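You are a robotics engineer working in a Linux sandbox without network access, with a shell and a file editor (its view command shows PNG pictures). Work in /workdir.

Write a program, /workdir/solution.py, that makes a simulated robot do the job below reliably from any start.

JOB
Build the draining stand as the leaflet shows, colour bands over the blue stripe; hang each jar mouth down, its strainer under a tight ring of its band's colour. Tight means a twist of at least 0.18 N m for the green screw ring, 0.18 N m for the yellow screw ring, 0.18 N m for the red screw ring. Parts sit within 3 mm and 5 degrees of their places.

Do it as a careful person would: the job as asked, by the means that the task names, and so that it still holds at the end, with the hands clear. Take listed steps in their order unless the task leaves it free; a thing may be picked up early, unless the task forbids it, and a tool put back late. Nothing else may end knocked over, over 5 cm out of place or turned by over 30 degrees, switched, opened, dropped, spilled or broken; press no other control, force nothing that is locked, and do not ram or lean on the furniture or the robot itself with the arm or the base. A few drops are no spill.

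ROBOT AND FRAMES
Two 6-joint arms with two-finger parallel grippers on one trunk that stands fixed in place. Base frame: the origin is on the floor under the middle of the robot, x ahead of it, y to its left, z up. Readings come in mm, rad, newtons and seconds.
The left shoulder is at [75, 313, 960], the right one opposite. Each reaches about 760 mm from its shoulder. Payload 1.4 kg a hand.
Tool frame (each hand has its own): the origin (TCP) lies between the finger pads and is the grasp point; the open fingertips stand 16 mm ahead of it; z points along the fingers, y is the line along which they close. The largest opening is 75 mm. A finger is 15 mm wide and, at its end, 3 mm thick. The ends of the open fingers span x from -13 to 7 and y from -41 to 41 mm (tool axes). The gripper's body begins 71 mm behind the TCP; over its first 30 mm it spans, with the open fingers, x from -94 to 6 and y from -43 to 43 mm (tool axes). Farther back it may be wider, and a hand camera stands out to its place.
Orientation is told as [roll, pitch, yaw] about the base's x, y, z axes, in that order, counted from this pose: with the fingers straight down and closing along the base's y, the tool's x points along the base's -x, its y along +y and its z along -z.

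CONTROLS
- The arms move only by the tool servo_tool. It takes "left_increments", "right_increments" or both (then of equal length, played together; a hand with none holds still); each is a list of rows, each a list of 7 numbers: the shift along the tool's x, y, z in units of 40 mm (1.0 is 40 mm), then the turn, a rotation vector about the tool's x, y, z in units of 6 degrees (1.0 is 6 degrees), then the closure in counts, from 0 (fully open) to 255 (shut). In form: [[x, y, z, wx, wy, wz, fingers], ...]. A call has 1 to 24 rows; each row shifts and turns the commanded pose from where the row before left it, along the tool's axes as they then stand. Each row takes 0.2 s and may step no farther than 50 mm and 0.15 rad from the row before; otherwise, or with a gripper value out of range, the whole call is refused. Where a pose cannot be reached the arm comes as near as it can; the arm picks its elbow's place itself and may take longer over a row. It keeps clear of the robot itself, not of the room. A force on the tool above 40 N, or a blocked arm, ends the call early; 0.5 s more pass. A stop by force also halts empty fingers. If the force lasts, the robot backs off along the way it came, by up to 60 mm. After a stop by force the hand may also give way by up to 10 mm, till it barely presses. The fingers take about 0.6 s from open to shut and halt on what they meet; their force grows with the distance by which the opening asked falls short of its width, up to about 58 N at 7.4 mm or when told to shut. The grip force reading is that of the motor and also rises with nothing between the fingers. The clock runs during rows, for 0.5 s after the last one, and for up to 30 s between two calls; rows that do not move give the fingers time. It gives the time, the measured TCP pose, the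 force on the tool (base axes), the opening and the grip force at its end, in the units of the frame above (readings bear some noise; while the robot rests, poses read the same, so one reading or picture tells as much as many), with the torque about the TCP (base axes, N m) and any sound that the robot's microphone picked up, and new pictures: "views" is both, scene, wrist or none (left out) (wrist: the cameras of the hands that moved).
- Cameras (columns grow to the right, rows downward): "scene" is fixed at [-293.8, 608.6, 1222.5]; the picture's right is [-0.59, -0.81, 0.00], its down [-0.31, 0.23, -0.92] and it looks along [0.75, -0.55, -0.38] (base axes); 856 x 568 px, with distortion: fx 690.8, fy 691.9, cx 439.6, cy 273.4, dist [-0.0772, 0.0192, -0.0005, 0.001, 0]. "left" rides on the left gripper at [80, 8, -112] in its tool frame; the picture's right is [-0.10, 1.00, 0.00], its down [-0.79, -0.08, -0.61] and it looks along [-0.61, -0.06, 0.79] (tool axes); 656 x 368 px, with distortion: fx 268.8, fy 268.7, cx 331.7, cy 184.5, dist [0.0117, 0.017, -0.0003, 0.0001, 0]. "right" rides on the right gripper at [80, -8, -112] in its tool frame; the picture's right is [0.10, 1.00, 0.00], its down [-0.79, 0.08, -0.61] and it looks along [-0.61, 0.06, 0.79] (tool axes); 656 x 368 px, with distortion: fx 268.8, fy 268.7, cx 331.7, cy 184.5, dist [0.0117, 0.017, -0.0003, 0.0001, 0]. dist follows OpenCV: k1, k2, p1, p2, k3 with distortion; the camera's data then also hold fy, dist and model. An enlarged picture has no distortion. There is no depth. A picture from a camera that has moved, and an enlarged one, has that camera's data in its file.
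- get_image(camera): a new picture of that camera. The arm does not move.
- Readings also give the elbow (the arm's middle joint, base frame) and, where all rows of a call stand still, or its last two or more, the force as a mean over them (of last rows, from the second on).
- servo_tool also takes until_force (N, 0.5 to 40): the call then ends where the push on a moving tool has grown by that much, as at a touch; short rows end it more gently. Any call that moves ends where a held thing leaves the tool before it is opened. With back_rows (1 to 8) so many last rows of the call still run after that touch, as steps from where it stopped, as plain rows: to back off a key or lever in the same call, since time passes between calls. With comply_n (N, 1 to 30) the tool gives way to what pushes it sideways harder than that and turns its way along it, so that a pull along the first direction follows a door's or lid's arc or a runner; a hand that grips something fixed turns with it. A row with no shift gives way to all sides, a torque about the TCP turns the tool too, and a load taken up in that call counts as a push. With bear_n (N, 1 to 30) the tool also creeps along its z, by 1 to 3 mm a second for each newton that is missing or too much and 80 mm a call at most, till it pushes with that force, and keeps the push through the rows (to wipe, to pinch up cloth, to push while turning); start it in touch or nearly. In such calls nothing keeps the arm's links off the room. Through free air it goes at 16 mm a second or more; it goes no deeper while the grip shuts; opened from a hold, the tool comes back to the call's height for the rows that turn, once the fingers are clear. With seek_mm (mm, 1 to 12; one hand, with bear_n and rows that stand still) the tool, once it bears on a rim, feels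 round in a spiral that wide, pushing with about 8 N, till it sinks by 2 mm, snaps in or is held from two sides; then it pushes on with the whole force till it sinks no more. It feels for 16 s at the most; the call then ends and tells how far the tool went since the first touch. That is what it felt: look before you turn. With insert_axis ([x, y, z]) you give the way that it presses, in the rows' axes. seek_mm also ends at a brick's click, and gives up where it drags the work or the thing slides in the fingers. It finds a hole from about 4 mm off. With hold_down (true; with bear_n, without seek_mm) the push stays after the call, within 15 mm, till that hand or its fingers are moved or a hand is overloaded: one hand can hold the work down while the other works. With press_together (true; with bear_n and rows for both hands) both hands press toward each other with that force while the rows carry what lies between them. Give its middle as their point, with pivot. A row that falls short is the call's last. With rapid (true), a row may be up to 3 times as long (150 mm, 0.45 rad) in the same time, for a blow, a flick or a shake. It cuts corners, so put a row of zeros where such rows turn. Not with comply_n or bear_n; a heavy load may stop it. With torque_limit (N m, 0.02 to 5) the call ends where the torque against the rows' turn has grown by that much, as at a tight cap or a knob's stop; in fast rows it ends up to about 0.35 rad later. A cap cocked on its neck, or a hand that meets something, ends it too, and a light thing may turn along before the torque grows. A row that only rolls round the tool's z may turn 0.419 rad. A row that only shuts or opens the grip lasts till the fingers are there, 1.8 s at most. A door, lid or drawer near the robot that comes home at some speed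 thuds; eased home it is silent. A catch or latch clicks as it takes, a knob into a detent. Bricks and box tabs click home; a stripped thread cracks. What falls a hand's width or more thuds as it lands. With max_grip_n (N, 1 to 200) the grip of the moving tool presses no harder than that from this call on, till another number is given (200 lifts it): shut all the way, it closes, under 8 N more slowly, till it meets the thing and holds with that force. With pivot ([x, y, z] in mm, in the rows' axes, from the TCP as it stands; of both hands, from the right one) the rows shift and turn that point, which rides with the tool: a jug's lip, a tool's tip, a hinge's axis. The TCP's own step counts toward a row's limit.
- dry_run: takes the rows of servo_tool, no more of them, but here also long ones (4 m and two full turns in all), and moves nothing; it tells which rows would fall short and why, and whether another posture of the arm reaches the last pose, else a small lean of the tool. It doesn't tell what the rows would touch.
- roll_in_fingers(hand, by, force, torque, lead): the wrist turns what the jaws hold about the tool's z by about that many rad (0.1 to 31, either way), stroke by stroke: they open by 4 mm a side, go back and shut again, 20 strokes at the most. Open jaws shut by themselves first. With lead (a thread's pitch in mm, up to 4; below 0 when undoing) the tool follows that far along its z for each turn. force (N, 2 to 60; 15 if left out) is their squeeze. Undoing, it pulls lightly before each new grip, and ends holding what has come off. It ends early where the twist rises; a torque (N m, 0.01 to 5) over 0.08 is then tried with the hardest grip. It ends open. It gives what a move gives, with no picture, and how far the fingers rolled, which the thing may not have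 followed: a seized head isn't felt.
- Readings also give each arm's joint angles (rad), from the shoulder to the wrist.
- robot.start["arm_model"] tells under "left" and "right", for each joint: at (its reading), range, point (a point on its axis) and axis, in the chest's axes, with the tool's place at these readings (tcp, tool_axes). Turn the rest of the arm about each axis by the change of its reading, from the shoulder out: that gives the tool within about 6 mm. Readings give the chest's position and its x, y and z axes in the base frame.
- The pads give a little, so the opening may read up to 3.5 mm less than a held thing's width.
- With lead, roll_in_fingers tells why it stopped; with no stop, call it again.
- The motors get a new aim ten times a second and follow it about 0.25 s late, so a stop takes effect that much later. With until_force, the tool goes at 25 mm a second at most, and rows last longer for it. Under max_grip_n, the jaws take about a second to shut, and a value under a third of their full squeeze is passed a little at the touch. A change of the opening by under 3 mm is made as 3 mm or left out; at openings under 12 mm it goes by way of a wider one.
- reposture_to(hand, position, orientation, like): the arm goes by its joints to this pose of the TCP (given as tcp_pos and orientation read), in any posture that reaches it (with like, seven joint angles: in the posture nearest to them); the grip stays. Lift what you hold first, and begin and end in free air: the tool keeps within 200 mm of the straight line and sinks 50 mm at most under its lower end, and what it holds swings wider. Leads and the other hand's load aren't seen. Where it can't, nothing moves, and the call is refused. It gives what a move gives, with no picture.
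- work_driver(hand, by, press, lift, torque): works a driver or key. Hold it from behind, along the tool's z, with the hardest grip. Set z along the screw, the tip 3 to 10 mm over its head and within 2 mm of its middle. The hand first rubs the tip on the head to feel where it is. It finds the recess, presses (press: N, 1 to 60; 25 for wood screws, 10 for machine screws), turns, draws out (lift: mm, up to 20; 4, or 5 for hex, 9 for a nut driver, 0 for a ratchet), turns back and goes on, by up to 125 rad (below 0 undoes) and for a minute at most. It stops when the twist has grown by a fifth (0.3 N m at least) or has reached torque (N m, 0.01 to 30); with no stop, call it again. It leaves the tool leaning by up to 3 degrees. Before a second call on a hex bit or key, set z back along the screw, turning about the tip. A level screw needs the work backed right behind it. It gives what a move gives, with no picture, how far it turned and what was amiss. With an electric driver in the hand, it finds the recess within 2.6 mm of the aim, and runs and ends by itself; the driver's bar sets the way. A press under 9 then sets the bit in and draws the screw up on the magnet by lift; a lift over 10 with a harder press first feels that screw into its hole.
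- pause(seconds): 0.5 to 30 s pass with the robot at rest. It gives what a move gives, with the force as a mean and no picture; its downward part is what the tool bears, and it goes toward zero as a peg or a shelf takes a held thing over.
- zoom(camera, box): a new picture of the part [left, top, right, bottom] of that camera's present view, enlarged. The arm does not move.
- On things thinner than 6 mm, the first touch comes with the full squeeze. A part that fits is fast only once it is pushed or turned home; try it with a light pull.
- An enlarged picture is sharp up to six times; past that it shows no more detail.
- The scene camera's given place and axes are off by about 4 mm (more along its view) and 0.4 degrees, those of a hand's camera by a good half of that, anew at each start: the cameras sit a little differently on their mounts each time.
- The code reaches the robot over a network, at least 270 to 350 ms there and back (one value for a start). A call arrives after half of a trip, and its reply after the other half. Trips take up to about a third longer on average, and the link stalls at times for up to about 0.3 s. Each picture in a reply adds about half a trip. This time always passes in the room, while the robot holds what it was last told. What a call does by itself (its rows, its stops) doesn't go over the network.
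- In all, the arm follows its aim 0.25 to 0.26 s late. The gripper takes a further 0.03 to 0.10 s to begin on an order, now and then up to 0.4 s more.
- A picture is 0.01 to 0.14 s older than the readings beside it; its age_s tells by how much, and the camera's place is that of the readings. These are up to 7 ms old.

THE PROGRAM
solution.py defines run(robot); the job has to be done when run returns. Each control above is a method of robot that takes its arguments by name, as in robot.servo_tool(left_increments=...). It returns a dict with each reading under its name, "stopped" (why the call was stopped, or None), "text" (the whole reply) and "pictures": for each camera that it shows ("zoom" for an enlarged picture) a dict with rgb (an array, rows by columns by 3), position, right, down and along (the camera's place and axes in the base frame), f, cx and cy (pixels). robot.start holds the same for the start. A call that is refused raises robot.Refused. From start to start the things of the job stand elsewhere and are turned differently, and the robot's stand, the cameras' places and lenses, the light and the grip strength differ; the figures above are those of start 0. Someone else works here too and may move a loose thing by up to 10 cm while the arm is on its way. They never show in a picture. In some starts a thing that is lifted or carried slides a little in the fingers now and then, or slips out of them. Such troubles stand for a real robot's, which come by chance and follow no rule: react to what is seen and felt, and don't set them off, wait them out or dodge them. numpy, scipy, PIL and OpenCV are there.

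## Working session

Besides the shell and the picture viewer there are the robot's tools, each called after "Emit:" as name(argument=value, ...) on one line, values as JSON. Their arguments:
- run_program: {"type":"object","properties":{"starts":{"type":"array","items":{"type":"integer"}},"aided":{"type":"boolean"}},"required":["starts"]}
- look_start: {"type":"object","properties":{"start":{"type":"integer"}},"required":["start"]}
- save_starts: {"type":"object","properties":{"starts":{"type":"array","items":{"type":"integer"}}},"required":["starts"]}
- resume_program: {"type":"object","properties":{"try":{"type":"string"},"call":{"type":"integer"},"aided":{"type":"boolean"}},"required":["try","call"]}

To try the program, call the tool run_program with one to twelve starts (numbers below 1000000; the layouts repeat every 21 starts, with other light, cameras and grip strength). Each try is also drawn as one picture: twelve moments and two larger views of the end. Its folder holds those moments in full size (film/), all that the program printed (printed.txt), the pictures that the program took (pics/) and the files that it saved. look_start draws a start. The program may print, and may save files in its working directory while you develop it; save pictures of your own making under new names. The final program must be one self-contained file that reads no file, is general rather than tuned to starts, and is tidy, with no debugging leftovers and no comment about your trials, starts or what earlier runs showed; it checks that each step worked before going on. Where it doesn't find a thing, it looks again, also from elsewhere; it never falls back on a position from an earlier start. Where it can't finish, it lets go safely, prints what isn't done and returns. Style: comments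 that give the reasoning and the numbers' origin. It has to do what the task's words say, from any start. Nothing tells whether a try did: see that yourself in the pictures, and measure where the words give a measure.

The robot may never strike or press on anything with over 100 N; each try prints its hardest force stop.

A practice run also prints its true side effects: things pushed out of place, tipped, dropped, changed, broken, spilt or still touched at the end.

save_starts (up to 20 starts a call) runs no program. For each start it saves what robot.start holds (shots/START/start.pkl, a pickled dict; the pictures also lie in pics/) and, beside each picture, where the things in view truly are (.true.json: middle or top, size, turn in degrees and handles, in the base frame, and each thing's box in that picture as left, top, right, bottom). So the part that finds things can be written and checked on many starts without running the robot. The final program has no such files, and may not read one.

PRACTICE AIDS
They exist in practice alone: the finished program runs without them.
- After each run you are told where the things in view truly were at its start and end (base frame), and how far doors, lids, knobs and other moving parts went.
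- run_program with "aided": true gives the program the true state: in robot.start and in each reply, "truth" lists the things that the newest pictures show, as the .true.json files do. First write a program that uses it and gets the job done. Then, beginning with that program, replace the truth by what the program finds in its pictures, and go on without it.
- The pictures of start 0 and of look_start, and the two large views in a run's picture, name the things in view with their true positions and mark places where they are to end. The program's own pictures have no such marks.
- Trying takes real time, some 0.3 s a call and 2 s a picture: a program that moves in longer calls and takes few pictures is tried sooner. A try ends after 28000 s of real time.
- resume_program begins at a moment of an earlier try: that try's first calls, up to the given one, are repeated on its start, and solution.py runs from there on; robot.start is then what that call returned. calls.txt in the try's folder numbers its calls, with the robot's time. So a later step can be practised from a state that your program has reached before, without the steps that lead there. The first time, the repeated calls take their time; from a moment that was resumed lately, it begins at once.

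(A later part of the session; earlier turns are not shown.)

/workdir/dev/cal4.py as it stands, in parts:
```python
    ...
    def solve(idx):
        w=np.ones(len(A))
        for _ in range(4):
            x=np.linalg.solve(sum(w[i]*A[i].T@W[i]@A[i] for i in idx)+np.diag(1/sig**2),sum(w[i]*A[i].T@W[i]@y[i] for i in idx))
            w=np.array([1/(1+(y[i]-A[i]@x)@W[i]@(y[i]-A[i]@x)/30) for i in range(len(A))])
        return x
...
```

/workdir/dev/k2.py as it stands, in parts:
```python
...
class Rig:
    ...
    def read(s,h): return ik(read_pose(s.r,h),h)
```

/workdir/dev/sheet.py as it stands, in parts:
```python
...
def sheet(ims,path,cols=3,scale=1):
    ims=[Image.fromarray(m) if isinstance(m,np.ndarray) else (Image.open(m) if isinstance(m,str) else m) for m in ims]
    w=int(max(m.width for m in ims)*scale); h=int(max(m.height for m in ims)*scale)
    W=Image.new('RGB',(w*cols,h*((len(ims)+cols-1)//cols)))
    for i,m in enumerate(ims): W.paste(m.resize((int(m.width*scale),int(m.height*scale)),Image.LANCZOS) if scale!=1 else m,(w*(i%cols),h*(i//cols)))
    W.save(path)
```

```bash
cd /workdir/dev; cat kin.py k2.py eng.py
```

```text
import numpy as np
from scipy.spatial.transform import Rotation as Ro
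def rot(v):
    v=np.asarray(v,float); a=np.sqrt(v@v)
    if a<1e-12: return np.eye(3)
    x,y,z=v/a; K=np.array([[0,-z,y],[z,0,-x],[-y,x,0]])
    return np.eye(3)+np.sin(a)*K+(1-np.cos(a))*K@K
def rotvec(R): return Ro.from_matrix(R).as_rotvec()
def frame(R=None,p=(0,0,0)):
    T=np.eye(4)
    if R is not None: T[:3,:3]=R
    T[:3,3]=p; return T
def inv(T): return frame(T[:3,:3].T,-T[:3,:3].T@T[:3,3])
DOWN=np.diag([-1.,1,-1])
def read_pose(r,h): return frame(Ro.from_euler('xyz',r[h+'_orientation']).as_matrix()@DOWN,r[h+'_tcp_pos'])
J=[0,1,3,4,5,6]
class Kin:
    def __init__(s,start,h):
        m=start['arm_model'][h]; c=np.array(start['chest position']); A=np.array(start['chest axes']).T
        s.at=np.array(m['at'])[J]; s.rng=np.array(m['range'])[J]
        s.pt=np.array(m['point'])[J]@A.T+c; s.ax=np.array(m['axis'])[J]@A.T
        s.ax/=np.linalg.norm(s.ax,axis=1)[:,None]
        s.T0=frame(Ro.from_matrix(A@np.array(m['tool_axes']).T).as_matrix(),A@m['tcp']+c)
    def chain(s,q):
        T=np.eye(4); P=[];A=[];Ts=[]
        for i in range(6):
            P.append(T[:3,:3]@s.pt[i]+T[:3,3]); A.append(T[:3,:3]@s.ax[i])
            R=rot(s.ax[i]*(q[i]-s.at[i])); T=T@frame(R,s.pt[i]-R@s.pt[i]); Ts.append(T)
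        return T@s.T0,np.array(P),np.array(A),Ts
    def fk(s,q): return s.chain(q)[0]
    def ik(s,T,q,n=40):
        q=np.array(q,float)
        for _ in range(n):
            F,P,A,_=s.chain(q)
            e=np.r_[T[:3,3]-F[:3,3],200*rotvec(T[:3,:3]@F[:3,:3].T)]
            if e@e<1e-3: break
            Jm=np.vstack([np.cross(A,F[:3,3]-P).T,200*A.T])
            d=np.linalg.solve(Jm.T@Jm+25*np.eye(6),Jm.T@e)
            q=np.clip(q+d*min(1,.4/np.abs(d).max()),s.rng[:,0],s.rng[:,1])
        return q,np.sqrt(e@e)
def tool(p,az=0,tilt=0,spin=0):
    """fingers point down, leaned by tilt toward azimuth az; spin about own z"""
    R=rot([0,0,np.radians(az)])@rot([0,-np.radians(tilt),0])@DOWN@rot([0,0,np.radians(spin)])
    return frame(R,p)
def rows_between(A,B,grip,step=30,turn=.12,nmin=1):
    d=B[:3,3]-A[:3,3]; w=rotvec(A[:3,:3].T@B[:3,:3])
    n=max(nmin,int(np.ceil(np.linalg.norm(d)/step)),int(np.ceil(np.linalg.norm(w)/turn)))
    return [[*((A[:3,:3]@rot(w*i/n)).T@d/n/40),*(np.degrees(w)/n/6),grip] for i in range(n)]
from kin import *
def axis_rot(a,k):
    a=np.asarray(a,float); c,s=np.cos(a),np.sin(a); R=np.zeros(a.shape+(3,3)); i,j=(k+1)%3,(k+2)%3
    R[...,k,k]=1;R[...,i,i]=c;R[...,j,j]=c;R[...,j,i]=s;R[...,i,j]=-s; return R
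SG={'left':np.array([-1,1,1,1,-1,-1.]),'right':np.ones(6)}; Z=np.array([0,0,0,0,np.pi/2,0]); BASE={'left':np.array([60,300,960.]),'right':np.array([60,-300,960.])}
def ang(r,h): return SG[h]*(np.array(r[h+'_joint angles'])[J]-Z)
def fk(a,h):
    p2,p3,p4=np.cumsum(a[1:4]); r=20+264*np.sin(p2)-60*np.cos(p3)+245*np.sin(p3)+74*np.sin(p4); z=264*np.cos(p2)+60*np.sin(p3)+245*np.cos(p3)+74*np.cos(p4)
    R=axis_rot(a[0],2)@axis_rot(p4,1)@axis_rot(a[4],0)@axis_rot(a[5],2)
    return frame(R,BASE[h]+[r*np.cos(a[0]),r*np.sin(a[0]),z]+R@[44,0,166.3])
def ik(T,h):
    R=T[:3,:3]; W=T[:3,3]-R@[44,0,166.3]-BASE[h]; az=np.arctan2(W[1],W[0]); M=axis_rot(-az,2)@R
    a5=-np.arcsin(M[1,2]); p4=np.arctan2(M[0,2],M[2,2])%(2*np.pi); a6=np.arctan2(M[1,0],M[1,1])
    r=np.hypot(*W[:2])-20-74*np.sin(p4); z=W[2]-74*np.cos(p4); L2=np.hypot(60,245); c=(r*r+z*z-264**2-L2**2)/(2*264*L2)
    if abs(c)>.975: return None
    e=np.arccos(c); p2=np.arctan2(r,z)-np.arctan2(L2*np.sin(e),264+L2*c); a3=e+np.arctan2(60,245)
    a=np.array([az,p2,a3,p4-p2-a3,a5,a6])
    return a if (np.abs(a[3:])<[1.5,1.4,2.02]).all() and -1.5<p2<2.02 and a3<3 else None
class Rig:
    def __init__(s,robot):
        s.robot=robot; s.r=robot.start; s.cmd={h:ik(read_pose(s.r,h),h) for h in SG}; s.grip={h:0 for h in SG}
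    def path(s,h,A,**o):
        rows=[]
        for a in A: rows+=rows_between(fk(s.cmd[h],h),fk(a,h),s.grip[h],48,.145); s.cmd[h]=np.array(a)
        for i in range(0,len(rows),24):
            s.r=s.robot.servo_tool(**{h+'_increments':[[float(x) for x in a] for a in rows[i:i+24]]},**o)
            if s.r['stopped']: print('STOP',s.r['stopped'])
        return s.r
    def go(s,h,a,step=.07,still=0,**o):
        n=int(np.ceil(np.abs(a-s.cmd[h]).max()/step-1e-9)) or 1
        return s.path(h,[s.cmd[h]+(a-s.cmd[h])*min(1,i/n) for i in range(1,n+1+still)],**o)
    def read(s,h): return ik(read_pose(s.r,h),h)
"""first edge-fitting engine, used for measuring the parts and the arm's error"""
import numpy as np, cv2
from kin import *
def poly(pts,step=4,closed=True,margin=1.0):
    pts=np.array(pts,float); P=[];T=[]
    for a,b in zip(pts,np.roll(pts,-1,0) if closed else pts[1:]):
        L=np.linalg.norm(b-a); t=(b-a)/L
        n=max(1,int(round((L-2*margin)/step)))
        s=margin+(np.arange(n)+.5)/n*(L-2*margin)
        P.append(a+s[:,None]*t); T.append(np.tile(t,(n,1)))
    return np.vstack(P),np.vstack(T)
def rect(cx,cy,a,b,z,step=4,margin=1): 
    P=[];T=[]
    for p,q in(((-1,-1),(1,-1)),((1,-1),(1,1)),((1,1),(-1,1)),((-1,1),(-1,-1))):
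        p=np.array([cx+p[0]*a,cy+p[1]*b,z]);q=np.array([cx+q[0]*a,cy+q[1]*b,z])
        x=poly([p,q],step,False,margin); P.append(x[0]);T.append(x[1])
    return np.vstack(P),np.vstack(T)
def circ(cx,cy,r,z,n=36):
    a=np.arange(n)*2*np.pi/n
    return np.c_[cx+r*np.cos(a),cy+r*np.sin(a),np.full(n,z)],np.c_[-np.sin(a),np.cos(a),0*a]
def sil(r,z0,z1,eye,n=8):
    d=np.hypot(*eye[:2])
    if d<r*1.05: return np.zeros((0,3)),np.zeros((0,3))
    a=np.arctan2(eye[1],eye[0])+np.array([-1,1])*np.arccos(r/d); z=z0+(np.arange(n)+.5)/n*(z1-z0)
    P=np.array([[r*np.cos(x),r*np.sin(x),zz] for x in a for zz in z]); return P,np.tile([0,0,1.],(len(P),1))
def cat(l): return np.vstack([x[0] for x in l]),np.vstack([x[1] for x in l])
def sbox(p,c,h): 
    d=np.abs(p-c)-h; return np.linalg.norm(np.maximum(d,0),axis=-1)+np.minimum(d.max(-1),0)
def scyl(p,r,z0,z1,c=(0,0)):
    a=np.hypot(p[...,0]-c[0],p[...,1]-c[1])-r; b=np.abs(p[...,2]-(z0+z1)/2)-(z1-z0)/2
    return np.hypot(np.maximum(a,0),np.maximum(b,0))+np.minimum(np.maximum(a,b),0)
def edges(kind,eye):
    if kind=='board': return rect(0,0,134,149,9.5,10,5)
    if kind=='dish': return cat([rect(0,0,141,54,14,8,10)]+[rect(s*124,0,10.5,30.5,23,5,2) for s in(-1,1)])
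    if kind=='bar': return cat([rect(0,0,138,37,4,8)]+[circ(x,0,25,4,20) for x in(-74,0,74)])
    if kind=='ring': return cat([circ(0,0,15,8,20),sil(23,-7,6,eye,3)])
    if kind=='strainer': return circ(0,0,19,6.5,20)
    if kind=='leg': return cat([poly([(x,y,-25),(x,y,24)],6,False) for x in(-5,5) for y in(-25,25)])
    return np.zeros((0,3)),np.zeros((0,3))
def sdf(kind,p):
    if kind=='board': return sbox(p,(0,0,4.5),(133,148,4.5))
    if kind=='dish': return np.minimum(sbox(p,(124,0,11),(10,30,11)),sbox(p,(-124,0,11),(10,30,11)))
    if kind=='bar': return sbox(p,(0,0,0),(138,37,4))
    if kind=='ring': return scyl(p,22.5,-8,8)
    if kind=='strainer': return scyl(p,16,-6.5,6.5)
    if kind=='leg': return sbox(p,(0,0,0),(5,25,40))
    if kind=='jar': return scyl(p,29,-51,51)
KINDS={'drip dish':'dish','holed bar':'bar','stand leg':'leg','sprouting jar':'jar','mesh strainer':'strainer','draining stand parts board':'board'}
def from_truth(tr):
    o=[]
    for t in tr:
        k='ring' if 'ring' in t['name'] else KINDS.get(t['name'])
        if not k: continue
        c=np.array(t['centre'],float)
        if k in('dish','board'): c[2]=735
        R=rot([0,0,np.radians(t['yaw'])])@rot([np.radians(t['tilt']),0,0])
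        if t['tilt'] and k!='jar': continue
        o.append([k,frame(R,c)])
    return o
class View:
    def __init__(s,p,blur=.7):
        s.rgb=p['rgb']; s.h,s.w=s.rgb.shape[:2]
        R=Ro.from_matrix(np.array([p['right'],p['down'],p['along']]).T).as_matrix()
        s.T=frame(R,p['position']); s.f=np.array([p['f'],p.get('fy',p['f'])]); s.c=np.array([p['cx'],p['cy']]); s.d=p.get('dist',np.zeros(5))
        s.im=cv2.GaussianBlur(s.rgb.astype(np.float32),(0,0),blur)
    def pix(s,X):
        z=np.maximum(X[...,2],1e-3); x=X[...,0]/z;y=X[...,1]/z;d=s.d;r2=np.minimum(x*x+y*y,4);k=1+d[0]*r2+d[1]*r2*r2
        return np.stack([x*k+2*d[2]*x*y+d[3]*(r2+2*x*x),y*k+d[2]*(r2+2*y*y)+2*d[3]*x*y],-1)*s.f+s.c
    def proj(s,P,T=None):
        T=s.T if T is None else T
        return s.pix((P-T[:3,3])@T[:3,:3])
    def search(s,u,n,R,mask=None,step=.5):
        o=np.arange(-R-step*2,R+step*2.1,step); t=np.c_[-n[:,1],n[:,0]]
        pr=0
        for k in(-1.5,0,1.5):
            g=(u[:,None]+n[:,None]*o[None,:,None]+t[:,None]*k).astype(np.float32)
            pr=pr+cv2.remap(s.im,g[...,0],g[...,1],cv2.INTER_CUBIC,borderMode=cv2.BORDER_REPLICATE)/3
        gr=np.linalg.norm(pr[:,2:]-pr[:,:-2],axis=-1)/(2*step); o=o[1:-1]
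        pk=(gr[:,1:-1]>=gr[:,2:])&(gr[:,1:-1]>=gr[:,:-2])
        sc=pk*np.sqrt(gr[:,1:-1])*np.exp(-.5*(o[1:-1]/(R*.7))**2)
        i=sc.argmax(1)+1; a=np.arange(len(u)); l,m,r=gr[a,i-1],gr[a,i],gr[a,i+1]
        off=o[i]+step*.5*(l-r)/np.minimum(l-2*m+r,-1e-6)
        return off,np.where(sc.max(1)>0,m,0)
def visible(P,eye,things,skip=None):
    d=eye-P; d/=np.linalg.norm(d,axis=1)[:,None]
    S=P[:,None]+d[:,None]*np.array([2,4,7,10,14,19,25,32,40,50,60,70,80,95,110,130,150])[None,:,None]
    ok=np.ones(len(P),bool)
    for k,T in things: ok&=sdf(k,(S-T[:3,3])@T[:3,:3]).min(1)>-.2
    return ok
def wp(T,P): return P@T[:3,:3].T+T[:3,3]
def nudge(T,x,about=None):
    c=T[:3,3] if about is None else about; R=rot(x[3:]); return frame(R@T[:3,:3],c+R@(T[:3,3]-c)+x[:3])
```

```bash
cd /workdir/dev; cat cal1.py cal2.py cal4.py dims.py sheet.py; cat ../shots/0/pics/000_scene.true.json | head -c 3000
```

```text
import pickle,sys
from eng import *
from sheet import sheet
from scipy.optimize import least_squares
np.set_printoptions(precision=2,suppress=True,linewidth=200)
def gmask(L,h):
    m=np.median([r['pictures'][h]['rgb'].max(2) for r in L[1:] if r['hand']==h],0)
    m=np.percentile([r['pictures'][h]['rgb'].max(2) for r in L[1:] if r['hand']==h],85,axis=0)
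    return cv2.dilate((m<75).astype(np.uint8),np.ones((9,9)))>0
def samples(v,T,things,mask):
    P=[];Tn=[];I=[]
    for i,(k,O) in enumerate(things):
        p,t=edges(k,wp(inv(O),T[:3,3])); P.append(wp(O,p)); Tn.append(t@O[:3,:3].T); I+=[i]*len(p)
    P=np.vstack(P);Tn=np.vstack(Tn);I=np.array(I)
    u=v.proj(P,T); ok=(u>4).all(1)&(u<[v.w-4,v.h-4]).all(1)&(((P-T[:3,3])@T[:3,2])>30)
    ui=np.clip(u.astype(int),0,[v.w-1,v.h-1]); ok&=~mask[ui[:,1],ui[:,0]]
    P,Tn,I,u=P[ok],Tn[ok],I[ok],u[ok]
    ok=visible(P,T[:3,3],things); P,Tn,I,u=P[ok],Tn[ok],I[ok],u[ok]
    t=v.proj(P+Tn*.1,T)-u; t/=np.linalg.norm(t,axis=1)[:,None]+1e-9
    return P,I,u,np.c_[t[:,1],-t[:,0]]
def coarse(v,things,mask):
    g=np.linalg.norm(np.dstack([cv2.Sobel(v.im,-1,1,0),cv2.Sobel(v.im,-1,0,1)]),axis=2)/8
    gx=cv2.Sobel(v.im,-1,1,0)/8; gy=cv2.Sobel(v.im,-1,0,1)/8
    xx=(gx*gx).sum(2);yy=(gy*gy).sum(2);xy=(gx*gy).sum(2); n=xx+yy+60
    A=cv2.GaussianBlur(np.dstack([(xx-yy)/n,2*xy/n])*~mask[...,None],(0,0),2.5)
    P,I,u,nn=samples(v,v.T,things,mask); a=np.c_[nn[:,0]**2-nn[:,1]**2,2*nn[:,0]*nn[:,1]]
    tcp=wp(v.T,np.array([0,0,138.]))
    best=(-1,0); 
    def sc(w):
        T=nudge(v.T,np.r_[0,0,0,w],tcp); u=v.proj(P,T).round().astype(int); ok=(u>=0).all(1)&(u<[v.w,v.h]).all(1)
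        return (A[u[ok,1],u[ok,0]]*a[ok]).sum()
    G=np.radians(np.arange(-6,6.1,1)); ws=[np.array([x,y,z]) for x in G for y in G for z in G]
    s=np.array([sc(w) for w in ws])
    return [nudge(v.T,np.r_[0,0,0,ws[i]],tcp) for i in np.argsort(-s)[:5]]
def refine(v,T,things,mask,Rs=(12,9,6,4,3,2,2)):
    for R in Rs:
        P,I,u,n=samples(v,T,things,mask); off,st=v.search(u,n,R); ok=st>4
        P,I,n,tg=P[ok],I[ok],n[ok],(u+n*off[:,None])[ok]
        f=lambda x:((v.proj(P,nudge(T,x))-tg)*n).sum(1)
        r=least_squares(f,np.zeros(6),loss='cauchy',f_scale=R/4,x_scale=[1,1,1,.003,.003,.003],max_nfev=8); T=nudge(T,r.x)
    e=f(np.zeros(6)); return T,(P,I,n,tg),np.mean(np.abs(e)<.7)*ok.mean()
if __name__=='__main__':
  for s in sys.argv[1:]:
    L=pickle.load(open(f'../runs/005_start{s}/log.pkl','rb')); things=from_truth(L[0]['truth']); out=[]; ims=[]
    M={h:gmask(L,h) for h in('left','right')}
    for r in L[1:]:
        h=r['hand']; v=View(r['pictures'][h])
        try: T,obs,q=max((refine(v,T0,things,M[h]) for T0 in coarse(v,things,M[h])),key=lambda x:x[2])
        except Exception as e: print(e); continue
        tcp=read_pose(r,h); true=T@inv(v.T)@tcp
        print(h,len(obs[0]),'%.2f'%q,'dp',true[:3,3]-tcp[:3,3],'dw',np.degrees(rotvec(true[:3,:3]@tcp[:3,:3].T)),'dw tool',np.degrees(rotvec(tcp[:3,:3].T@true[:3,:3])))
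        out.append((r,T,q,len(obs[0])))
        im=v.rgb.copy()
        for x in v.proj(obs[0],T): cv2.circle(im,tuple((x*16).astype(int)),10,(255,0,255),-1,cv2.LINE_AA,4)
        ims.append(im)
    pickle.dump((out,things,M),open(f'cal1_{s}.pkl','wb')); sheet(ims[::8],'../view/a.png')
import pickle,sys
from eng import *
from cal1 import samples
from scipy.optimize import least_squares
np.set_printoptions(precision=2,suppress=True,linewidth=200)
# free per-picture poses + free things, to get clean true camera poses
for s in sys.argv[1:]:
    out,things,M=pickle.load(open(f'cal1_{s}.pkl','rb'))
    out=[o for o in out if o[2]>.55 and o[3]>80]
    V=[View(o[0]['pictures'][o[0]['hand']]) for o in out]; Ts=[o[1] for o in out]
    T0=[t[1].copy() for t in things]
    for it,R in enumerate((3,2,2,1.5,1.5)):
        nv=len(V); n=6*nv+6*len(things); H=np.zeros((n,n)); g=np.zeros(n); E=[]
        for j,(v,T,o) in enumerate(zip(V,Ts,out)):
            P,I,u,nn=samples(v,T,things,M[o[0]['hand']]); off,st=v.search(u,nn,R); ok=st>4
            P,I,u,nn,off=P[ok],I[ok],u[ok],nn[ok],off[ok]
            G=np.stack([((v.proj(P+e*.1,T)-u)*nn).sum(1)/.1 for e in np.eye(3)],1)
            Jm=np.zeros((len(P),n)); Jm[:,6*j:6*j+6]=-np.c_[G,np.cross(P-T[:3,3],G)]
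            for i,(k,O) in enumerate(things):
                m=I==i; Jm[m,6*nv+6*i:6*nv+6*i+6]=np.c_[G[m],np.cross(P[m]-O[:3,3],G[m])]
            w=1/(1+(off/.5)**2)/.25; H+=Jm.T@(Jm*w[:,None]); g+=Jm.T@(w*off); E.append(off)
        for i,(k,O) in enumerate(things):
            w=1/np.array([.3,.3,.02,1e-4,1e-4,.005])**2; sl=slice(6*nv+6*i,6*nv+6*i+6)
            H[sl,sl]+=np.diag(w); g[sl]+=w*np.r_[T0[i][:3,3]-O[:3,3],rotvec(T0[i][:3,:3]@O[:3,:3].T)]
        x=np.linalg.solve(H,g); C=np.linalg.inv(H)
        Ts=[nudge(T,x[6*j:6*j+6]) for j,T in enumerate(Ts)]
        for i in range(len(things)): things[i][1]=nudge(things[i][1],x[6*nv+6*i:6*nv+6*i+6])
    print(s,nv,'median',np.median(np.abs(np.concatenate(E))))
    pickle.dump([(dict((k,v) for k,v in o[0].items() if k!='pictures'),v.T,T,H[6*j:6*j+6,6*j:6*j+6]) for j,(o,v,T) in enumerate(zip(out,V,Ts))],open(f'cal2_{s}.pkl','wb'))
import pickle,sys
from eng import *
np.set_printoptions(precision=2,suppress=True,linewidth=220)
def torques(K,q):
    T,P,A,Ts=K.chain(q)
    pts=[(1,1.5,(P[1]+P[2])/2),(2,1.0,P[2]*.5+P[3]*.5),(3,.45,(P[3]+P[4])/2),(4,.4,(P[4]+P[5])/2),(5,.7,wp(T,np.array([-35,0,-90.])))]
    return np.array([sum(np.cross(c-P[j],[0,0,-9.81*m])@A[j]/1000 for i,m,c in pts if i>=j) for j in range(6)])
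def basis(K,q,lag,c):
    T,P,A,Ts=K.chain(q); tq=torques(K,q)
    tw=lambda a,p:np.r_[np.cross(a,c-p),a]/57.3
    tr=lambda a:np.r_[a,0,0,0]
    Jq=np.array([tw(A[i],P[i]) for i in range(6)])
    B={'off':(Jq,2),'mount':(np.array([tr(a) for a in T[:3,:3].T]+[tw(a,c) for a in T[:3,:3].T]),np.array([2.5]*3+[.3]*3)),
       'tool':(np.array([tr(a) for a in T[:3,:3].T]+[tw(a,T[:3,3]) for a in T[:3,:3].T]),np.array([3]*3+[2]*3)),
       'flex':(Jq*tq[:,None],.5),'play':(Jq*np.tanh(tq/.05)[:,None],.3),'lag':(Jq*np.tanh(lag/.002)[:,None],.3),
       'gain':(Jq*(q-np.array([0,.5,1.5,1,1.57,0]))[:,None],1),
       'sin':(np.vstack([Jq*np.sin(q)[:,None],Jq*np.cos(q)[:,None]]),1),
       'sin2':(np.vstack([Jq*np.sin(2*q)[:,None],Jq*np.cos(2*q)[:,None]]),.5),
       'base':(np.array([tr(a) for a in np.eye(3)]+[tw(a,P[0]) for a in np.eye(3)]),np.array([4]*3+[1]*3)),
       'tilt':(np.array([tw(a,P[i]) for i in range(1,6) for a in Ts[i][:3,:3].T]),.5),
       'len':(np.array([tr(a) for i in range(0,5) for a in Ts[i][:3,:3].T]),1.5),
       'zoom':(np.array([tr(T[:3,:3]@[-.61,0,.79])*(c[2]-740)/100]),1)}
    return B
def run(s,h,modes,show=False):
    st=pickle.load(open(f'../shots/{s}/start.pkl','rb')); D=pickle.load(open(f'cal2_{s}.pkl','rb'))
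    K=Kin(st,h); d=[x for x in D if x[0]['hand']==h]; A=[];y=[];W=[];lev=[]
    for r,Tr,Tt,H in d:
        q=np.array(r[h+'_joint angles'])[J]; B=basis(K,q,K.ik(r['cmd'],q)[0]-q,Tr[:3,3])
        A.append(np.vstack([B[m][0] for m in modes]).T); sig=np.concatenate([np.ones(len(B[m][0]))*B[m][1] for m in modes])
        y.append(np.r_[Tt[:3,3]-Tr[:3,3],rotvec(Tt[:3,:3]@Tr[:3,:3].T)])
        W.append(np.linalg.inv(np.linalg.inv(H)*4+np.diag([.4,.4,.4,.0015,.0015,.0015])**2)); lev.append(np.array(r[h+'_tcp_pos'])-Tr[:3,3])
    def solve(idx):
        w=np.ones(len(A))
        for _ in range(4):
            x=np.linalg.solve(sum(w[i]*A[i].T@W[i]@A[i] for i in idx)+np.diag(1/sig**2),sum(w[i]*A[i].T@W[i]@y[i] for i in idx))
            w=np.array([1/(1+(y[i]-A[i]@x)@W[i]@(y[i]-A[i]@x)/30) for i in range(len(A))])
        return x
    E=[]
    for k in range(len(A)):
        e=y[k]-A[k]@solve([i for i in range(len(A)) if i!=k]); E.append(np.r_[e[:3]+np.cross(e[3:],lev[k]),e[3:]*57.3,e@W[k]@e])
    if show:
        x=solve(range(len(A))); i=0; o=''
        for m in modes: n=len(B[m][0]); o+=' %s %s'%(m,x[i:i+n]); i+=n
        print(s,h,o)
    return np.array(E)
if __name__=='__main__':
  for modes in ['off mount','off mount base','off mount base flex','off mount base gain','off mount base lag','off mount base sin','off mount base sin sin2','off mount base tilt','off mount base len','off mount base tool','off mount base tilt len','off mount base tilt len flex','off mount base tilt len flex gain lag play zoom','off mount tilt len flex','mount base tool']:
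    E=np.vstack([run(s,h,modes.split()) for s in(0,8,9,14) for h in('left','right')])
    print('%-50s'%modes,np.median(np.abs(E),0))
import pickle,sys
from eng import *
import eng
from cal1 import coarse, refine
from sheet import sheet
from scipy.optimize import least_squares
np.set_printoptions(precision=2,suppress=True,linewidth=200)
L=pickle.load(open('../runs/007_start0/log.pkl','rb')); _,things,M=pickle.load(open('cal1_0.pkl','rb'))
def near(k,p): return min((O for kk,O in things if kk==k),key=lambda O:np.linalg.norm(O[:2,3]-p))
def seg(a,b,n=10): 
    a,b=np.array(a,float),np.array(b,float); s=(np.arange(n)+1)/(n+1); return a+s[:,None]*(b-a),np.tile((b-a)/np.linalg.norm(b-a),(n,1))
def rc(cx,a,b,z,m=0,n=10): return cat([seg((cx+s*a,-b+m,z),(cx+s*a,b-m,z),n) for s in(-1,1)]+[seg((cx-a+m,s*b,z),(cx+a-m,s*b,z),n//2) for s in(-1,1)])
def m_sock(p,eye): return cat([rc(-p['x'],p['a'],p['b'],23,2),rc(-p['x'],p['a1'],p['b1'],23),rc(-p['x'],p['a2'],p['b2'],p['z2']),seg((-141,-44,p['h']),(-141,44,p['h'])),seg((-141+p['w'],-44,p['h']),(-141+p['w'],44,p['h']))]+[seg((-130,s*y,p['h']),(-80,s*y,p['h'])) for s in(-1,1) for y in(54,54-p['w'])])
def m_leg(p,eye):
    o=[]; z=p['sh']
    for x in(-1,1):
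        for y in(-1,1): o+=[seg((5*x,25*y,-20),(5*x,25*y,z)),seg((5*x,25*y,z),(5*x,p['w']*y,z),4),seg((p['t']*x,p['w']*y,z),(p['t']*x,p['w']*y,p['z1']),4),seg((p['t']*x,p['w']*y,p['z1']),(p['t2']*x,p['w2']*y,40.5),3)]
        o+=[seg((p['t2']*x,-p['w2'],40.5),(p['t2']*x,p['w2'],40.5),6),seg((-5,25*x,z),(5,25*x,z),4),seg((-p['t2'],p['w2']*x,40.5),(p['t2'],p['w2']*x,40.5),4),seg((-p['t'],p['w']*x,p['z1']),(p['t'],p['w']*x,p['z1']),4)]
    return cat(o)
def m_bar(p,eye): return cat([rc(-p['x'],p['a'],p['b'],4),circ(-p['hx'],0,p['r'],4),seg((-138,-37,4),(-138,37,4)),seg((-138,-37,-4),(-138,37,-4))]+[seg((-138,s*37,4),(-60,s*37,4),14) for s in(-1,1)])
def m_ring(p,eye): return cat([circ(0,0,p['ri'],8),circ(0,0,p['rt'],8),circ(0,0,23,p['z1']),circ(0,0,p['ri'],p['z2']),sil(23,-7,5,eye),circ(0,0,23,-8)])
def m_str(p,eye): return cat([circ(0,0,19,6.5),circ(0,0,19,p['z1']),sil(p['r'],-4,3,eye),circ(0,0,p['rb'],-6.5)])
def m_jar(p,eye): return cat([circ(0,0,p['rn'],51),circ(0,0,p['ri'],51),circ(0,0,28,p['sh']),circ(0,0,p['rn'],p['sh']),sil(28,-45,30,eye),sil(p['rn'],35,50,eye),circ(0,0,28,-51)])
S={'sock':(m_sock,'dish',(540,90),dict(x=124,a=10.5,b=30.5,a1=6.5,b1=26.5,a2=5.5,b2=25.5,z2=21,h=14,w=4),lambda q:np.minimum(sbox(q,(-124,0,11),(10,30,8)),9)),
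'leg':(m_leg,'leg',(598,380),dict(sh=24.5,w=14,t=5,z1=35.5,t2=3.5,w2=11),lambda q:np.minimum(sbox(q,(0,0,-8),(4.8,24.8,32)),sbox(q,(0,0,28),(4,12,11)))),
'bar':(m_bar,'bar',(513,490),dict(x=124,a=5.5,b=14.7,hx=74,r=25),lambda q:sbox(q,(0,0,0),(137.5,36.5,3.5))),
'ring':(m_ring,'ring',(409,383),dict(ri=15,rt=21.5,z1=6,z2=5),lambda q:np.maximum(scyl(q,22.7,-8,7),-scyl(q,15.5,-20,20))),
'str':(m_str,'strainer',(430,-221),dict(z1=4.5,r=16,rb=15),lambda q:np.minimum(scyl(q,18.8,5,6.5),scyl(q,15,-6.5,6))),
'jar':(m_jar,'jar',(425,72),dict(rn=19,ri=17,sh=33),lambda q:q[...,0]*0+1)}
ims=[]
for name,(mod,kind,pos,p0,sd) in S.items():
    V=[];Ts=[]
    for h,n,r,z in L:
        if n!=name: continue
        v=View(r['pictures'][h]); T=max((refine(v,T0,things,M[h]) for T0 in coarse(v,things,M[h])[:3]),key=lambda x:x[2]*len(x[1][0]))[0]
        for pp in ([pos] if name!='leg' else [(598,380),(598,317)]): V.append(View(z,1.)); Ts.append(inv(near(kind,pp))@T)
    keys=list(p0); x=np.array([p0[k] for k in keys],float); n=len(x)
    for it,R in enumerate((14,10,6,4,3,3,2.5,2,2)):
        obs=[]
        for v,T in zip(V,Ts):
            P,t=mod(dict(zip(keys,x)),T[:3,3]); d=T[:3,3]-P; d/=np.linalg.norm(d,axis=1)[:,None]
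            u=v.proj(P,T); ok=(sd(P[:,None]+d[:,None]*np.arange(1,60,1.)[None,:,None]).min(1)>0)&(u>5).all(1)&(u<[v.w-5,v.h-5]).all(1)
            tt=v.proj(P+t*.1,T)-u; tt/=np.linalg.norm(tt,axis=1)[:,None]; nn=np.c_[tt[:,1],-tt[:,0]]
            off,st=v.search(u,nn,R); ok&=st>1.5; obs.append((ok,nn,u+nn*off[:,None],T[:3,3].copy()))
        def f(y):
            o=[(y[:n]-[p0[k] for k in keys])*(1 if it>2 else 100)]
            for j,(v,T,(ok,nn,tg,eye)) in enumerate(zip(V,Ts,obs)):
                w=y[n+6*j:n+6*j+6]
                o.append((((v.proj(mod(dict(zip(keys,y[:n])),eye)[0],nudge(T,np.r_[w[:3],w[3:]/200],np.zeros(3)))-tg)*nn).sum(1))[ok]); o.append(w*.3)
            return np.concatenate(o)
        r=least_squares(f,np.r_[x,np.zeros(6*len(V))],loss='cauchy',f_scale=R/4,max_nfev=6); x=r.x[:n]
        Ts=[nudge(T,np.r_[r.x[n+6*j:n+6*j+3],r.x[n+6*j+3:n+6*j+6]/200],np.zeros(3)) for j,T in enumerate(Ts)]
    print(name,{k:round(float(a),2) for k,a in zip(keys,x)},'med',np.median(np.abs(r.fun)))
    for j,(v,T,o) in enumerate(zip(V,Ts,obs)):
        if name=='leg' and j%2: im=ims[-1]
        else: im=v.rgb.copy(); ims.append(im)
        for q in v.proj(mod(dict(zip(keys,x)),T[:3,3])[0],T)[o[0]]: cv2.circle(im,tuple((q*16).astype(int)),22,(255,0,255),-1,cv2.LINE_AA,4)
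sheet([ims[i] for i in(0,1,5,6,7,9,12,14,16)],'../view/a.png',3)
import numpy as np
from PIL import Image
def sheet(ims,path,cols=3,scale=1):
    ims=[Image.fromarray(m) if isinstance(m,np.ndarray) else (Image.open(m) if isinstance(m,str) else m) for m in ims]
    w=int(max(m.width for m in ims)*scale); h=int(max(m.height for m in ims)*scale)
    W=Image.new('RGB',(w*cols,h*((len(ims)+cols-1)//cols)))
    for i,m in enumerate(ims): W.paste(m.resize((int(m.width*scale),int(m.height*scale)),Image.LANCZOS) if scale!=1 else m,(w*(i%cols),h*(i//cols)))
    W.save(path)
{"time_s": 0.0, "things": [{"name": "drip dish", "centre": [540.0, 90.0, 746.0], "size": [282.0, 108.0, 23.0], "yaw": -90.0, "tilt": 0, "foot_top_z": [735.0, 758.0], "box": [301, 290, 424, 359]}, {"name": "holed bar", "centre": [513.0, 490.0, 765.0], "size": [276.0, 74.0, 8.0], "yaw": -2.0, "tilt": 0, "foot_top_z": [761.0, 769.0], "box": [88, 337, 199, 462]}, {"name": "stand leg", "centre": [599.0, 377.0, 785.0], "size": [10.0, 50.0, 81.0], "yaw": -92.0, "tilt": 0, "foot_top_z": [745.0, 826.0], "box": [191, 298, 213, 353]}, {"name": "stand leg", "centre": [597.0, 317.0, 785.0], "size": [10.0, 50.0, 81.0], "yaw": -92.0, "tilt": 0, "foot_top_z": [745.0, 826.0], "box": [231, 288, 254, 342]}, {"name": "sprouting jar", "centre": [425.0, 72.0, 786.0], "size": [56.0, 56.0, 102.0], "yaw": -129.0, "tilt": 0, "foot_top_z": [735.0, 837.0]}, {"name": "mesh strainer", "centre": [556.0, -284.0, 751.0], "size": [38.0, 38.0, 13.0], "yaw": -175.0, "tilt": 0, "foot_top_z": [745.0, 758.0], "box": [549, 252, 570, 266]}, {"name": "sprouting jar", "centre": [646.0, -256.0, 796.0], "size": [56.0, 56.0, 102.0], "yaw": 46.0, "tilt": 0, "foot_top_z": [745.0, 847.0], "box": [505, 199, 532, 257]}, {"name": "mesh strainer", "centre": [780.0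, -371.0, 741.0], "size": [38.0, 38.0, 13.0], "yaw": 47.0, "tilt": 0, "foot_top_z": [735.0, 748.0], "box": [505, 220, 523, 231]}, {"name": "sprouting jar", "centre": [644.0, -43.0, 762.0], "size": [56.0, 56.0, 102.0], "yaw": 4.0, "tilt": 90, "foot_top_z": [724.0, 801.0], "box": [398, 252, 426, 287]}, {"name": "mesh strainer", "centre": [430.0, -221.0, 751.0], "size": [38.0, 38.0, 13.0], "yaw": -97.0, "tilt": 0, "foot_top_z": [745.0, 758.0], "box": [574, 281, 597, 296]}, {"name": "green screw ring", "centre": [341.0, 226.0, 743.0], "size": [46.0, 46.0, 16.0], "yaw": -156.0, "tilt": 0, "foot_top_z": [735.0, 751.0], "box": [372, 386, 408, 417]}, {"name": "yellow screw ring", "centre": [409.0, 383.0, 753.0], "size": [46.0, 46.0, 16.0], "yaw": -92.0, "tilt": 0, "foot_top_z": [745.0, 761.0], "box": [230, 394, 270, 426]}, {"name": "red screw ring", "centre": [499.0, 380.0, 753.0], "size": [46.0, 46.0, 16.0], "yaw": -92.0, "tilt": 0, "foot_top_z": [745.0, 761.0], "box": [208, 363, 246, 392]}, {"name": "draining stand parts board", "centre": [510.0, 410.0, 748.0], "size": [270.0, 300.0, 26.0], "yaw": -92.0, "tilt": 0, "foot_top_z": [735.0, 761.0], "box": [76, 320, 346, 495]}, {"name": "draining stand parts board", "centre": [508.0, -247.0, 740.0], "size": [270.0, 300.0, 10.0], "yaw": -88.0, "tilt": 0, "foot_top_z": [735.0, 745.0], "box": [506, 238, 676, 329]}]}
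```

View /workdir/start0/pics/000_scene.png

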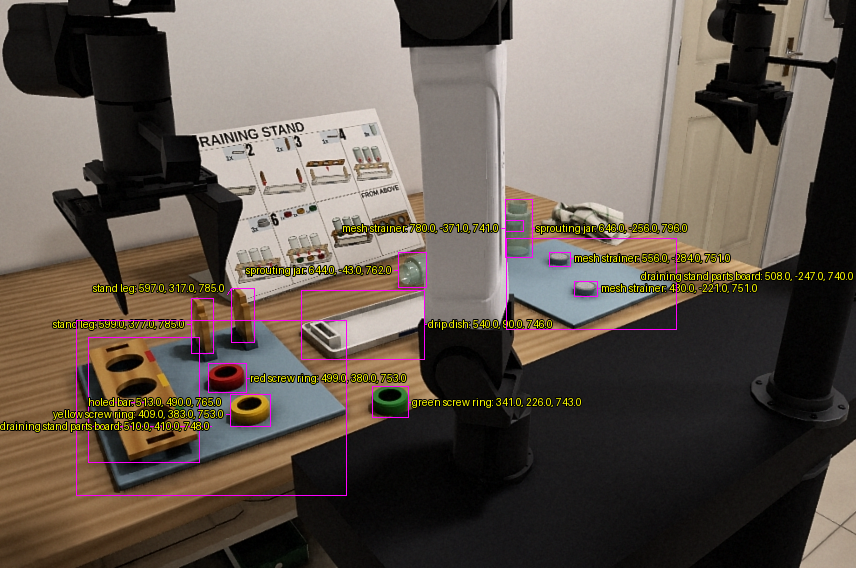

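```bash
mkdir -p /workdir/dev/src && cd /workdir/dev/src && cat > 10_geometry.py <<'EOF'
import itertools

import cv2
import numpy as np
from scipy.spatial.transform import Rotation

cv2.setNumThreads(1)

# ----------------------------------------------------------------------------------------------------------------
# Geometry. Lengths are mm and angles rad. A pose is a 4 x 4 matrix; most helpers take stacks of them as well.
# ----------------------------------------------------------------------------------------------------------------

DEG = np.pi / 180
X, Y, UP = np.eye(3)
DOWN = np.diag([-1.0, 1.0, -1.0])  # the tool's axes at orientation [0, 0, 0]


def norm(v):
    return np.sqrt((np.asarray(v, float) ** 2).sum(-1))


def unit(v):
    return v / (norm(v)[..., None] + 1e-12)


def cross(a, b):
    a, b = np.asarray(a), np.asarray(b)
    return a[..., [1, 2, 0]] * b[..., [2, 0, 1]] - a[..., [2, 0, 1]] * b[..., [1, 2, 0]]


def pose(place=(0, 0, 0), axes=np.eye(3)):
    place = np.asarray(place, float)
    T = np.zeros(np.broadcast_shapes(place.shape[:-1], axes.shape[:-2]) + (4, 4))
    T[..., :3, :3], T[..., :3, 3], T[..., 3, 3] = axes, place, 1
    return T


def turn(axis, angle):
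    """The pose that turns about axis 0, 1 or 2."""
    angle = np.asarray(angle, float)
    i, j = (axis + 1) % 3, (axis + 2) % 3
    T = np.zeros(angle.shape + (4, 4))
    T[..., axis, axis] = T[..., 3, 3] = 1
    T[..., i, i] = T[..., j, j] = np.cos(angle)
    T[..., j, i], T[..., i, j] = np.sin(angle), -np.sin(angle)
    return T


def rotation(vector):
    return Rotation.from_rotvec(vector).as_matrix()


def rotation_vector(R):
    return Rotation.from_matrix(R).as_rotvec()


def inverse(T):
    R = np.swapaxes(T[..., :3, :3], -1, -2)
    return pose(-(R @ T[..., :3, 3:])[..., 0], R)


def carry(T, points):
    """Points (n x 3) given in the frame T, told in the frame that T is given in."""
    return points @ np.swapaxes(T[..., :3, :3], -1, -2) + T[..., None, :3, 3]


def local(T, points):
    """The reverse of carry, for one pose."""
    return (points - T[:3, 3]) @ T[:3, :3]


def shifted(T, by):
    T = T.copy()
    T[..., :3, 3] += by
    return T


def nudged(T, change):
    """T shifted by change[:3] and turned about its own origin by change[3:], both in the outer axes."""
    return pose(T[..., :3, 3] + change[..., :3], rotation(change[..., 3:]) @ T[..., :3, :3])


def difference(A, B):
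    """The change that takes A to B."""
    turned = rotation_vector(B[..., :3, :3] @ np.swapaxes(A[..., :3, :3], -1, -2))
    return np.concatenate([B[..., :3, 3] - A[..., :3, 3], turned], -1)


def angle_between(a, b):
    return np.arctan2(norm(cross(a, b)), (a * b).sum(-1))


def swung(T, axis):
    """T turned about its origin by the least angle that lays its z along the given axis."""
    return nudged(T, np.r_[0, 0, 0, unit(cross(T[:3, 2], axis)) * angle_between(T[:3, 2], axis)])


def grid(*values):
    """All combinations of the values, as one flat array for each."""
    return [g.ravel() for g in np.meshgrid(*[np.asarray(v, float) for v in values], indexing="ij")]

EOF
cat > 20_kinematics.py <<'EOF'

# ----------------------------------------------------------------------------------------------------------------
# The arm in closed form. The lengths and ranges are those of robot.start["arm_model"]; the six angles are counted
# so that both arms share one formula (all zero: upper arm, forearm and tool point straight up).
# ----------------------------------------------------------------------------------------------------------------

HANDS = ("left", "right")
FOOT = {"left": np.array([60.0, 300.0, 960.0]), "right": np.array([60.0, -300.0, 960.0])}
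SIGN = {"left": np.array([-1, 1, 1, 1, -1, -1]), "right": np.ones(6)}
SHOULDER, UPPER_ARM, FOREARM, WRIST, TOOL = (20, 0, 0), 264.0, (-60, 0, 245), 74.0, (44, 0, 166.3)
# The ranges, less a margin. The elbow stays 20 degrees short of stretched, where it would lose its hold on the reach.
LOWEST = np.array([-120, -85, 34, -85, -82, -115]) * DEG
HIGHEST = np.array([120, 115, 170, 85, 82, 115]) * DEG


def links(angles):
    """The frames of upper arm, forearm, wrist and tool, from the arm's foot."""
    a = np.moveaxis(angles, -1, 0)
    upper = turn(2, a[0]) @ pose(SHOULDER) @ turn(1, a[1])
    fore = upper @ pose(UPPER_ARM * UP) @ turn(1, a[2])
    wrist = fore @ pose(FOREARM) @ turn(1, a[3])
    return upper, fore, wrist, wrist @ pose(WRIST * UP) @ turn(0, a[4]) @ turn(2, a[5]) @ pose(TOOL)


def solve_angles(T):
    """The elbow-up angles that put the tool at T (from the foot); not-a-number where it is out of reach."""
    centre = T[..., :3, 3] - T[..., :3, :3] @ np.array(TOOL)
    heading = np.arctan2(centre[..., 1], centre[..., 0])
    M = turn(2, -heading) @ T
    pitch = np.arctan2(M[..., 0, 2], M[..., 2, 2]) % (2 * np.pi)
    out = norm(centre[..., :2]) - SHOULDER[0] - WRIST * np.sin(pitch)
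    up = centre[..., 2] - WRIST * np.cos(pitch)
    fore = norm(FOREARM)
    cosine = (out ** 2 + up ** 2 - UPPER_ARM ** 2 - fore ** 2) / (2 * UPPER_ARM * fore)
    bend = np.arccos(np.where(np.abs(cosine) < 1, cosine, np.nan))
    lift = np.arctan2(out, up) - np.arctan2(fore * np.sin(bend), UPPER_ARM + fore * cosine)
    elbow = bend + np.arctan2(-FOREARM[0], FOREARM[2])
    return np.stack([heading, lift, elbow, pitch - lift - elbow, -np.arcsin(np.clip(M[..., 1, 2], -1, 1)),
                     np.arctan2(M[..., 1, 0], M[..., 1, 1])], -1)


def leeway(angles):
    """How far the angles keep from the ends of their ranges (rad); below zero where they can't be taken."""
    return np.nan_to_num(np.minimum(angles - LOWEST, HIGHEST - angles).min(-1), nan=-9.0)


def levers(angles):
    """The lever (m) that the hand's weight has about each joint."""
    upper, fore, wrist, tool = links(angles)
    hand = carry(tool, np.array([[-40.0, 0, -120]]))[..., 0, :]
    joints = [(upper, 1), (fore, 1), (wrist, 1), (wrist @ pose(WRIST * UP), 0)]
    arms = [cross(F[..., :3, k], hand - F[..., :3, 3])[..., 2] / -1000 for F, k in joints]
    return np.stack([0 * arms[0], *arms, 0 * arms[0]], -1)


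def read_pose(reply, hand):
    return pose(reply[hand + "_tcp_pos"], Rotation.from_euler("xyz", reply[hand + "_orientation"]).as_matrix() @ DOWN)


def read_angles(reply, hand):
    return solve_angles(shifted(read_pose(reply, hand), -FOOT[hand]))

EOF
cd /workdir/dev && cat > lib.py <<'EOF'
"""loads the source modules into one namespace for offline work"""
import glob,os
os.environ['OPENBLAS_NUM_THREADS']='1'
for _f in sorted(glob.glob('/workdir/dev/src/*.py')): exec(compile(open(_f).read(),_f,'exec'))
np.set_printoptions(precision=2,suppress=True,linewidth=200)
EOF
cat > cal5.py <<'EOF'
from lib import *
import pickle
def model(h,a,th,mount,lag):
    at=a+th[...,:6]+levers(a)*th[...,18:24]-np.tanh(lag/.002)*th[...,24:30]
    T=nudged(pose(FOOT[h]),th[...,6:12])@links(at)[3]
    return T@nudged(mount,th[...,12:18])
sig=np.r_[np.array([1,1,1,3,3,4])*DEG,10,6,6,.3*DEG,1*DEG,.3*DEG,2.5,2.5,2.5,[.3*DEG]*3,np.array([0,3,3,6,6,0])*DEG+1e-6,[.1*DEG]*6]
EE=[]
for s in(0,8,9,14):
  D=pickle.load(open(f'cal2_{s}.pkl','rb'))
  for h in HANDS:
    d=[x for x in D if x[0]['hand']==h]; A=np.array([read_angles(x[0],h) for x in d]); lag=np.array([solve_angles(shifted(x[0]['cmd'],-FOOT[h])) for x in d])-A
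    mount=inverse(read_pose(d[0][0],h))@d[0][1]
    W=[np.linalg.inv(np.linalg.inv(x[3])*4+np.diag([.4,.4,.4,.0015,.0015,.0015])**2) for x in d]
    th=np.zeros(30)
    for it in range(4):
        Js=[];ys=[]
        for a,l,x in zip(A,lag,d):
            T=model(h,a,th,mount,l); Js.append((difference(T,model(h,a,th+np.diag(sig)*1e-3,mount,l))*1e3).T); ys.append(difference(T,x[2]))
        w=np.array([1/(1+y@Wi@y/30) if it>0 else 1 for y,Wi in zip(ys,W)])
        sol=lambda idx:np.linalg.solve(np.eye(30)+sum(w[i]*Js[i].T@W[i]@Js[i] for i in idx),sum(w[i]*Js[i].T@W[i]@ys[i] for i in idx)-th/sig)
        if it<3: th=th+sol(range(len(d)))*sig
    for k in range(len(d)):
        e=ys[k]-Js[k]@sol([i for i in range(len(d)) if i!=k]); EE.append(np.r_[e[:3]+cross(e[3:],np.array(d[k][0][h+'_tcp_pos'])-d[k][1][:3,3]),e[3:]/DEG])
    print(s,h,'off',th[:6]/DEG,'base',th[6:9],th[9:12]/DEG,'mount',th[12:15],'flex',th[19:23]/DEG,'play',th[24:]/DEG)
print(np.median(np.abs(EE),0))
EOF
python cal5.py
```

```text
0 left off [ 0.34 -0.45  0.32 -1.61  1.12 -1.39] base [-4.97  1.74 -0.55] [ 0.02 -0.6   0.03] mount [ 1.47  1.36 -3.04] flex [1.81 0.05 4.59 7.89] play [ 0.08  0.03  0.   -0.    0.08  0.07]
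0 right off [ 0.28 -0.13  0.31 -2.11  1.4   0.03] base [-6.96  3.37  1.62] [-0.08 -0.63  0.02] mount [-1.25  0.23 -3.02] flex [ 1.72 -0.34  3.96  7.04] play [ 0.1   0.02  0.02 -0.01  0.07  0.01]
8 left off [ 0.24  0.26 -0.03  3.58  1.06  0.44] base [12.55  0.98 -6.9 ] [ 0.16 -1.2   0.02] mount [-0.06  1.27 -0.41] flex [ 1.82 -1.14  5.76  4.39] play [ 0.11  0.04  0.   -0.03  0.04  0.1 ]
8 right off [ 0.09  0.56  0.32 -0.3   0.23 -1.54] base [ 0.51  1.5  -0.78] [ 0.02 -1.36  0.01] mount [-0.87 -2.85  0.15] flex [1.4  0.26 3.62 7.85] play [0.13 0.03 0.04 0.04 0.02 0.05]
9 left off [ 0.16 -0.13  0.06 -0.91  0.03 -6.64] base [-4.78  3.13 -4.83] [-0.11 -0.88  0.01] mount [ 0.78 -2.33 -1.2 ] flex [ 1.33 -1.06  4.49  7.86] play [0.1  0.01 0.05 0.03 0.04 0.04]
9 right off [-0.5  -1.13  0.65  2.44 -2.09  0.91] base [11.32 -1.41 -4.82] [-0.35 -0.12 -0.04] mount [-0.93  0.37 -1.59] flex [ 1.9  -1.62  5.54 11.59] play [ 0.09  0.02 -0.01 -0.    0.03  0.07]
14 left off [-0.18 -0.33  0.45 -2.17 -1.01 -3.62] base [-8.7   0.52 -0.75] [-0.05 -0.8  -0.02] mount [-3.15  0.29  2.32] flex [ 1.74 -1.19  4.63 10.47] play [-0.03  0.03  0.01  0.03  0.06  0.02]
14 right off [-0.35  1.3   0.11 -0.71 -1.11  1.54] base [-1.8  -1.    2.53] [ 0.03 -1.11 -0.03] mount [0.35 1.62 0.51] flex [ 0.47 -0.65  5.77 14.42] play [0.12 0.01 0.04 0.01 0.05 0.05]
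[0.6  0.61 0.5  0.09 0.12 0.09]
```

```bash
cd /workdir/dev && python -c "
from sheet import sheet
sheet([f'../shots/{s}/pics/000_{h}.png' for s in (3,11,17) for h in ('left','right')],'../view/a.png',2)
import json,pickle
import numpy as np
for s in (0,3,11,17,20):
    st=pickle.load(open(f'../shots/{s}/start.pkl','rb')); print(s,st['left_tcp_pos'],st['right_tcp_pos'])
names={}
for s in range(21):
    for c in ('scene','left','right'):
        for t in json.load(open(f'../shots/{s}/pics/000_{c}.true.json'))['things']:
            names.setdefault(t['name'],{})[s]=t
for n in names:
    if not any(k in n for k in ('ring','jar','leg','bar','dish','board','strainer')):
        for s,t in list(names[n].items())[:21]: 
            if s<4 or 'leaf' in n: print(s,{k:v for k,v in t.items() if k not in('box','name')} if s<2 else (t['centre'],t.get('yaw')), n if s==0 else '')
"
```

```text
0 [239.6, 486.4, 1004.9] [280.4, -436.9, 1006.3]
3 [304.1, 136.7, 983.2] [361.8, -157.2, 949.8]
11 [354.7, 167.8, 950.7] [309.3, -125.3, 950.5]
17 [330.1, 266.3, 950.7] [268.1, -36.5, 949.6]
20 [318.4, 97.2, 971.6] [309.8, -121.6, 995.2]
2 ([581.0, -443.0, 757.0], None) 
16 ([719.0, 8.0, 868.0], -87.0) 
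```

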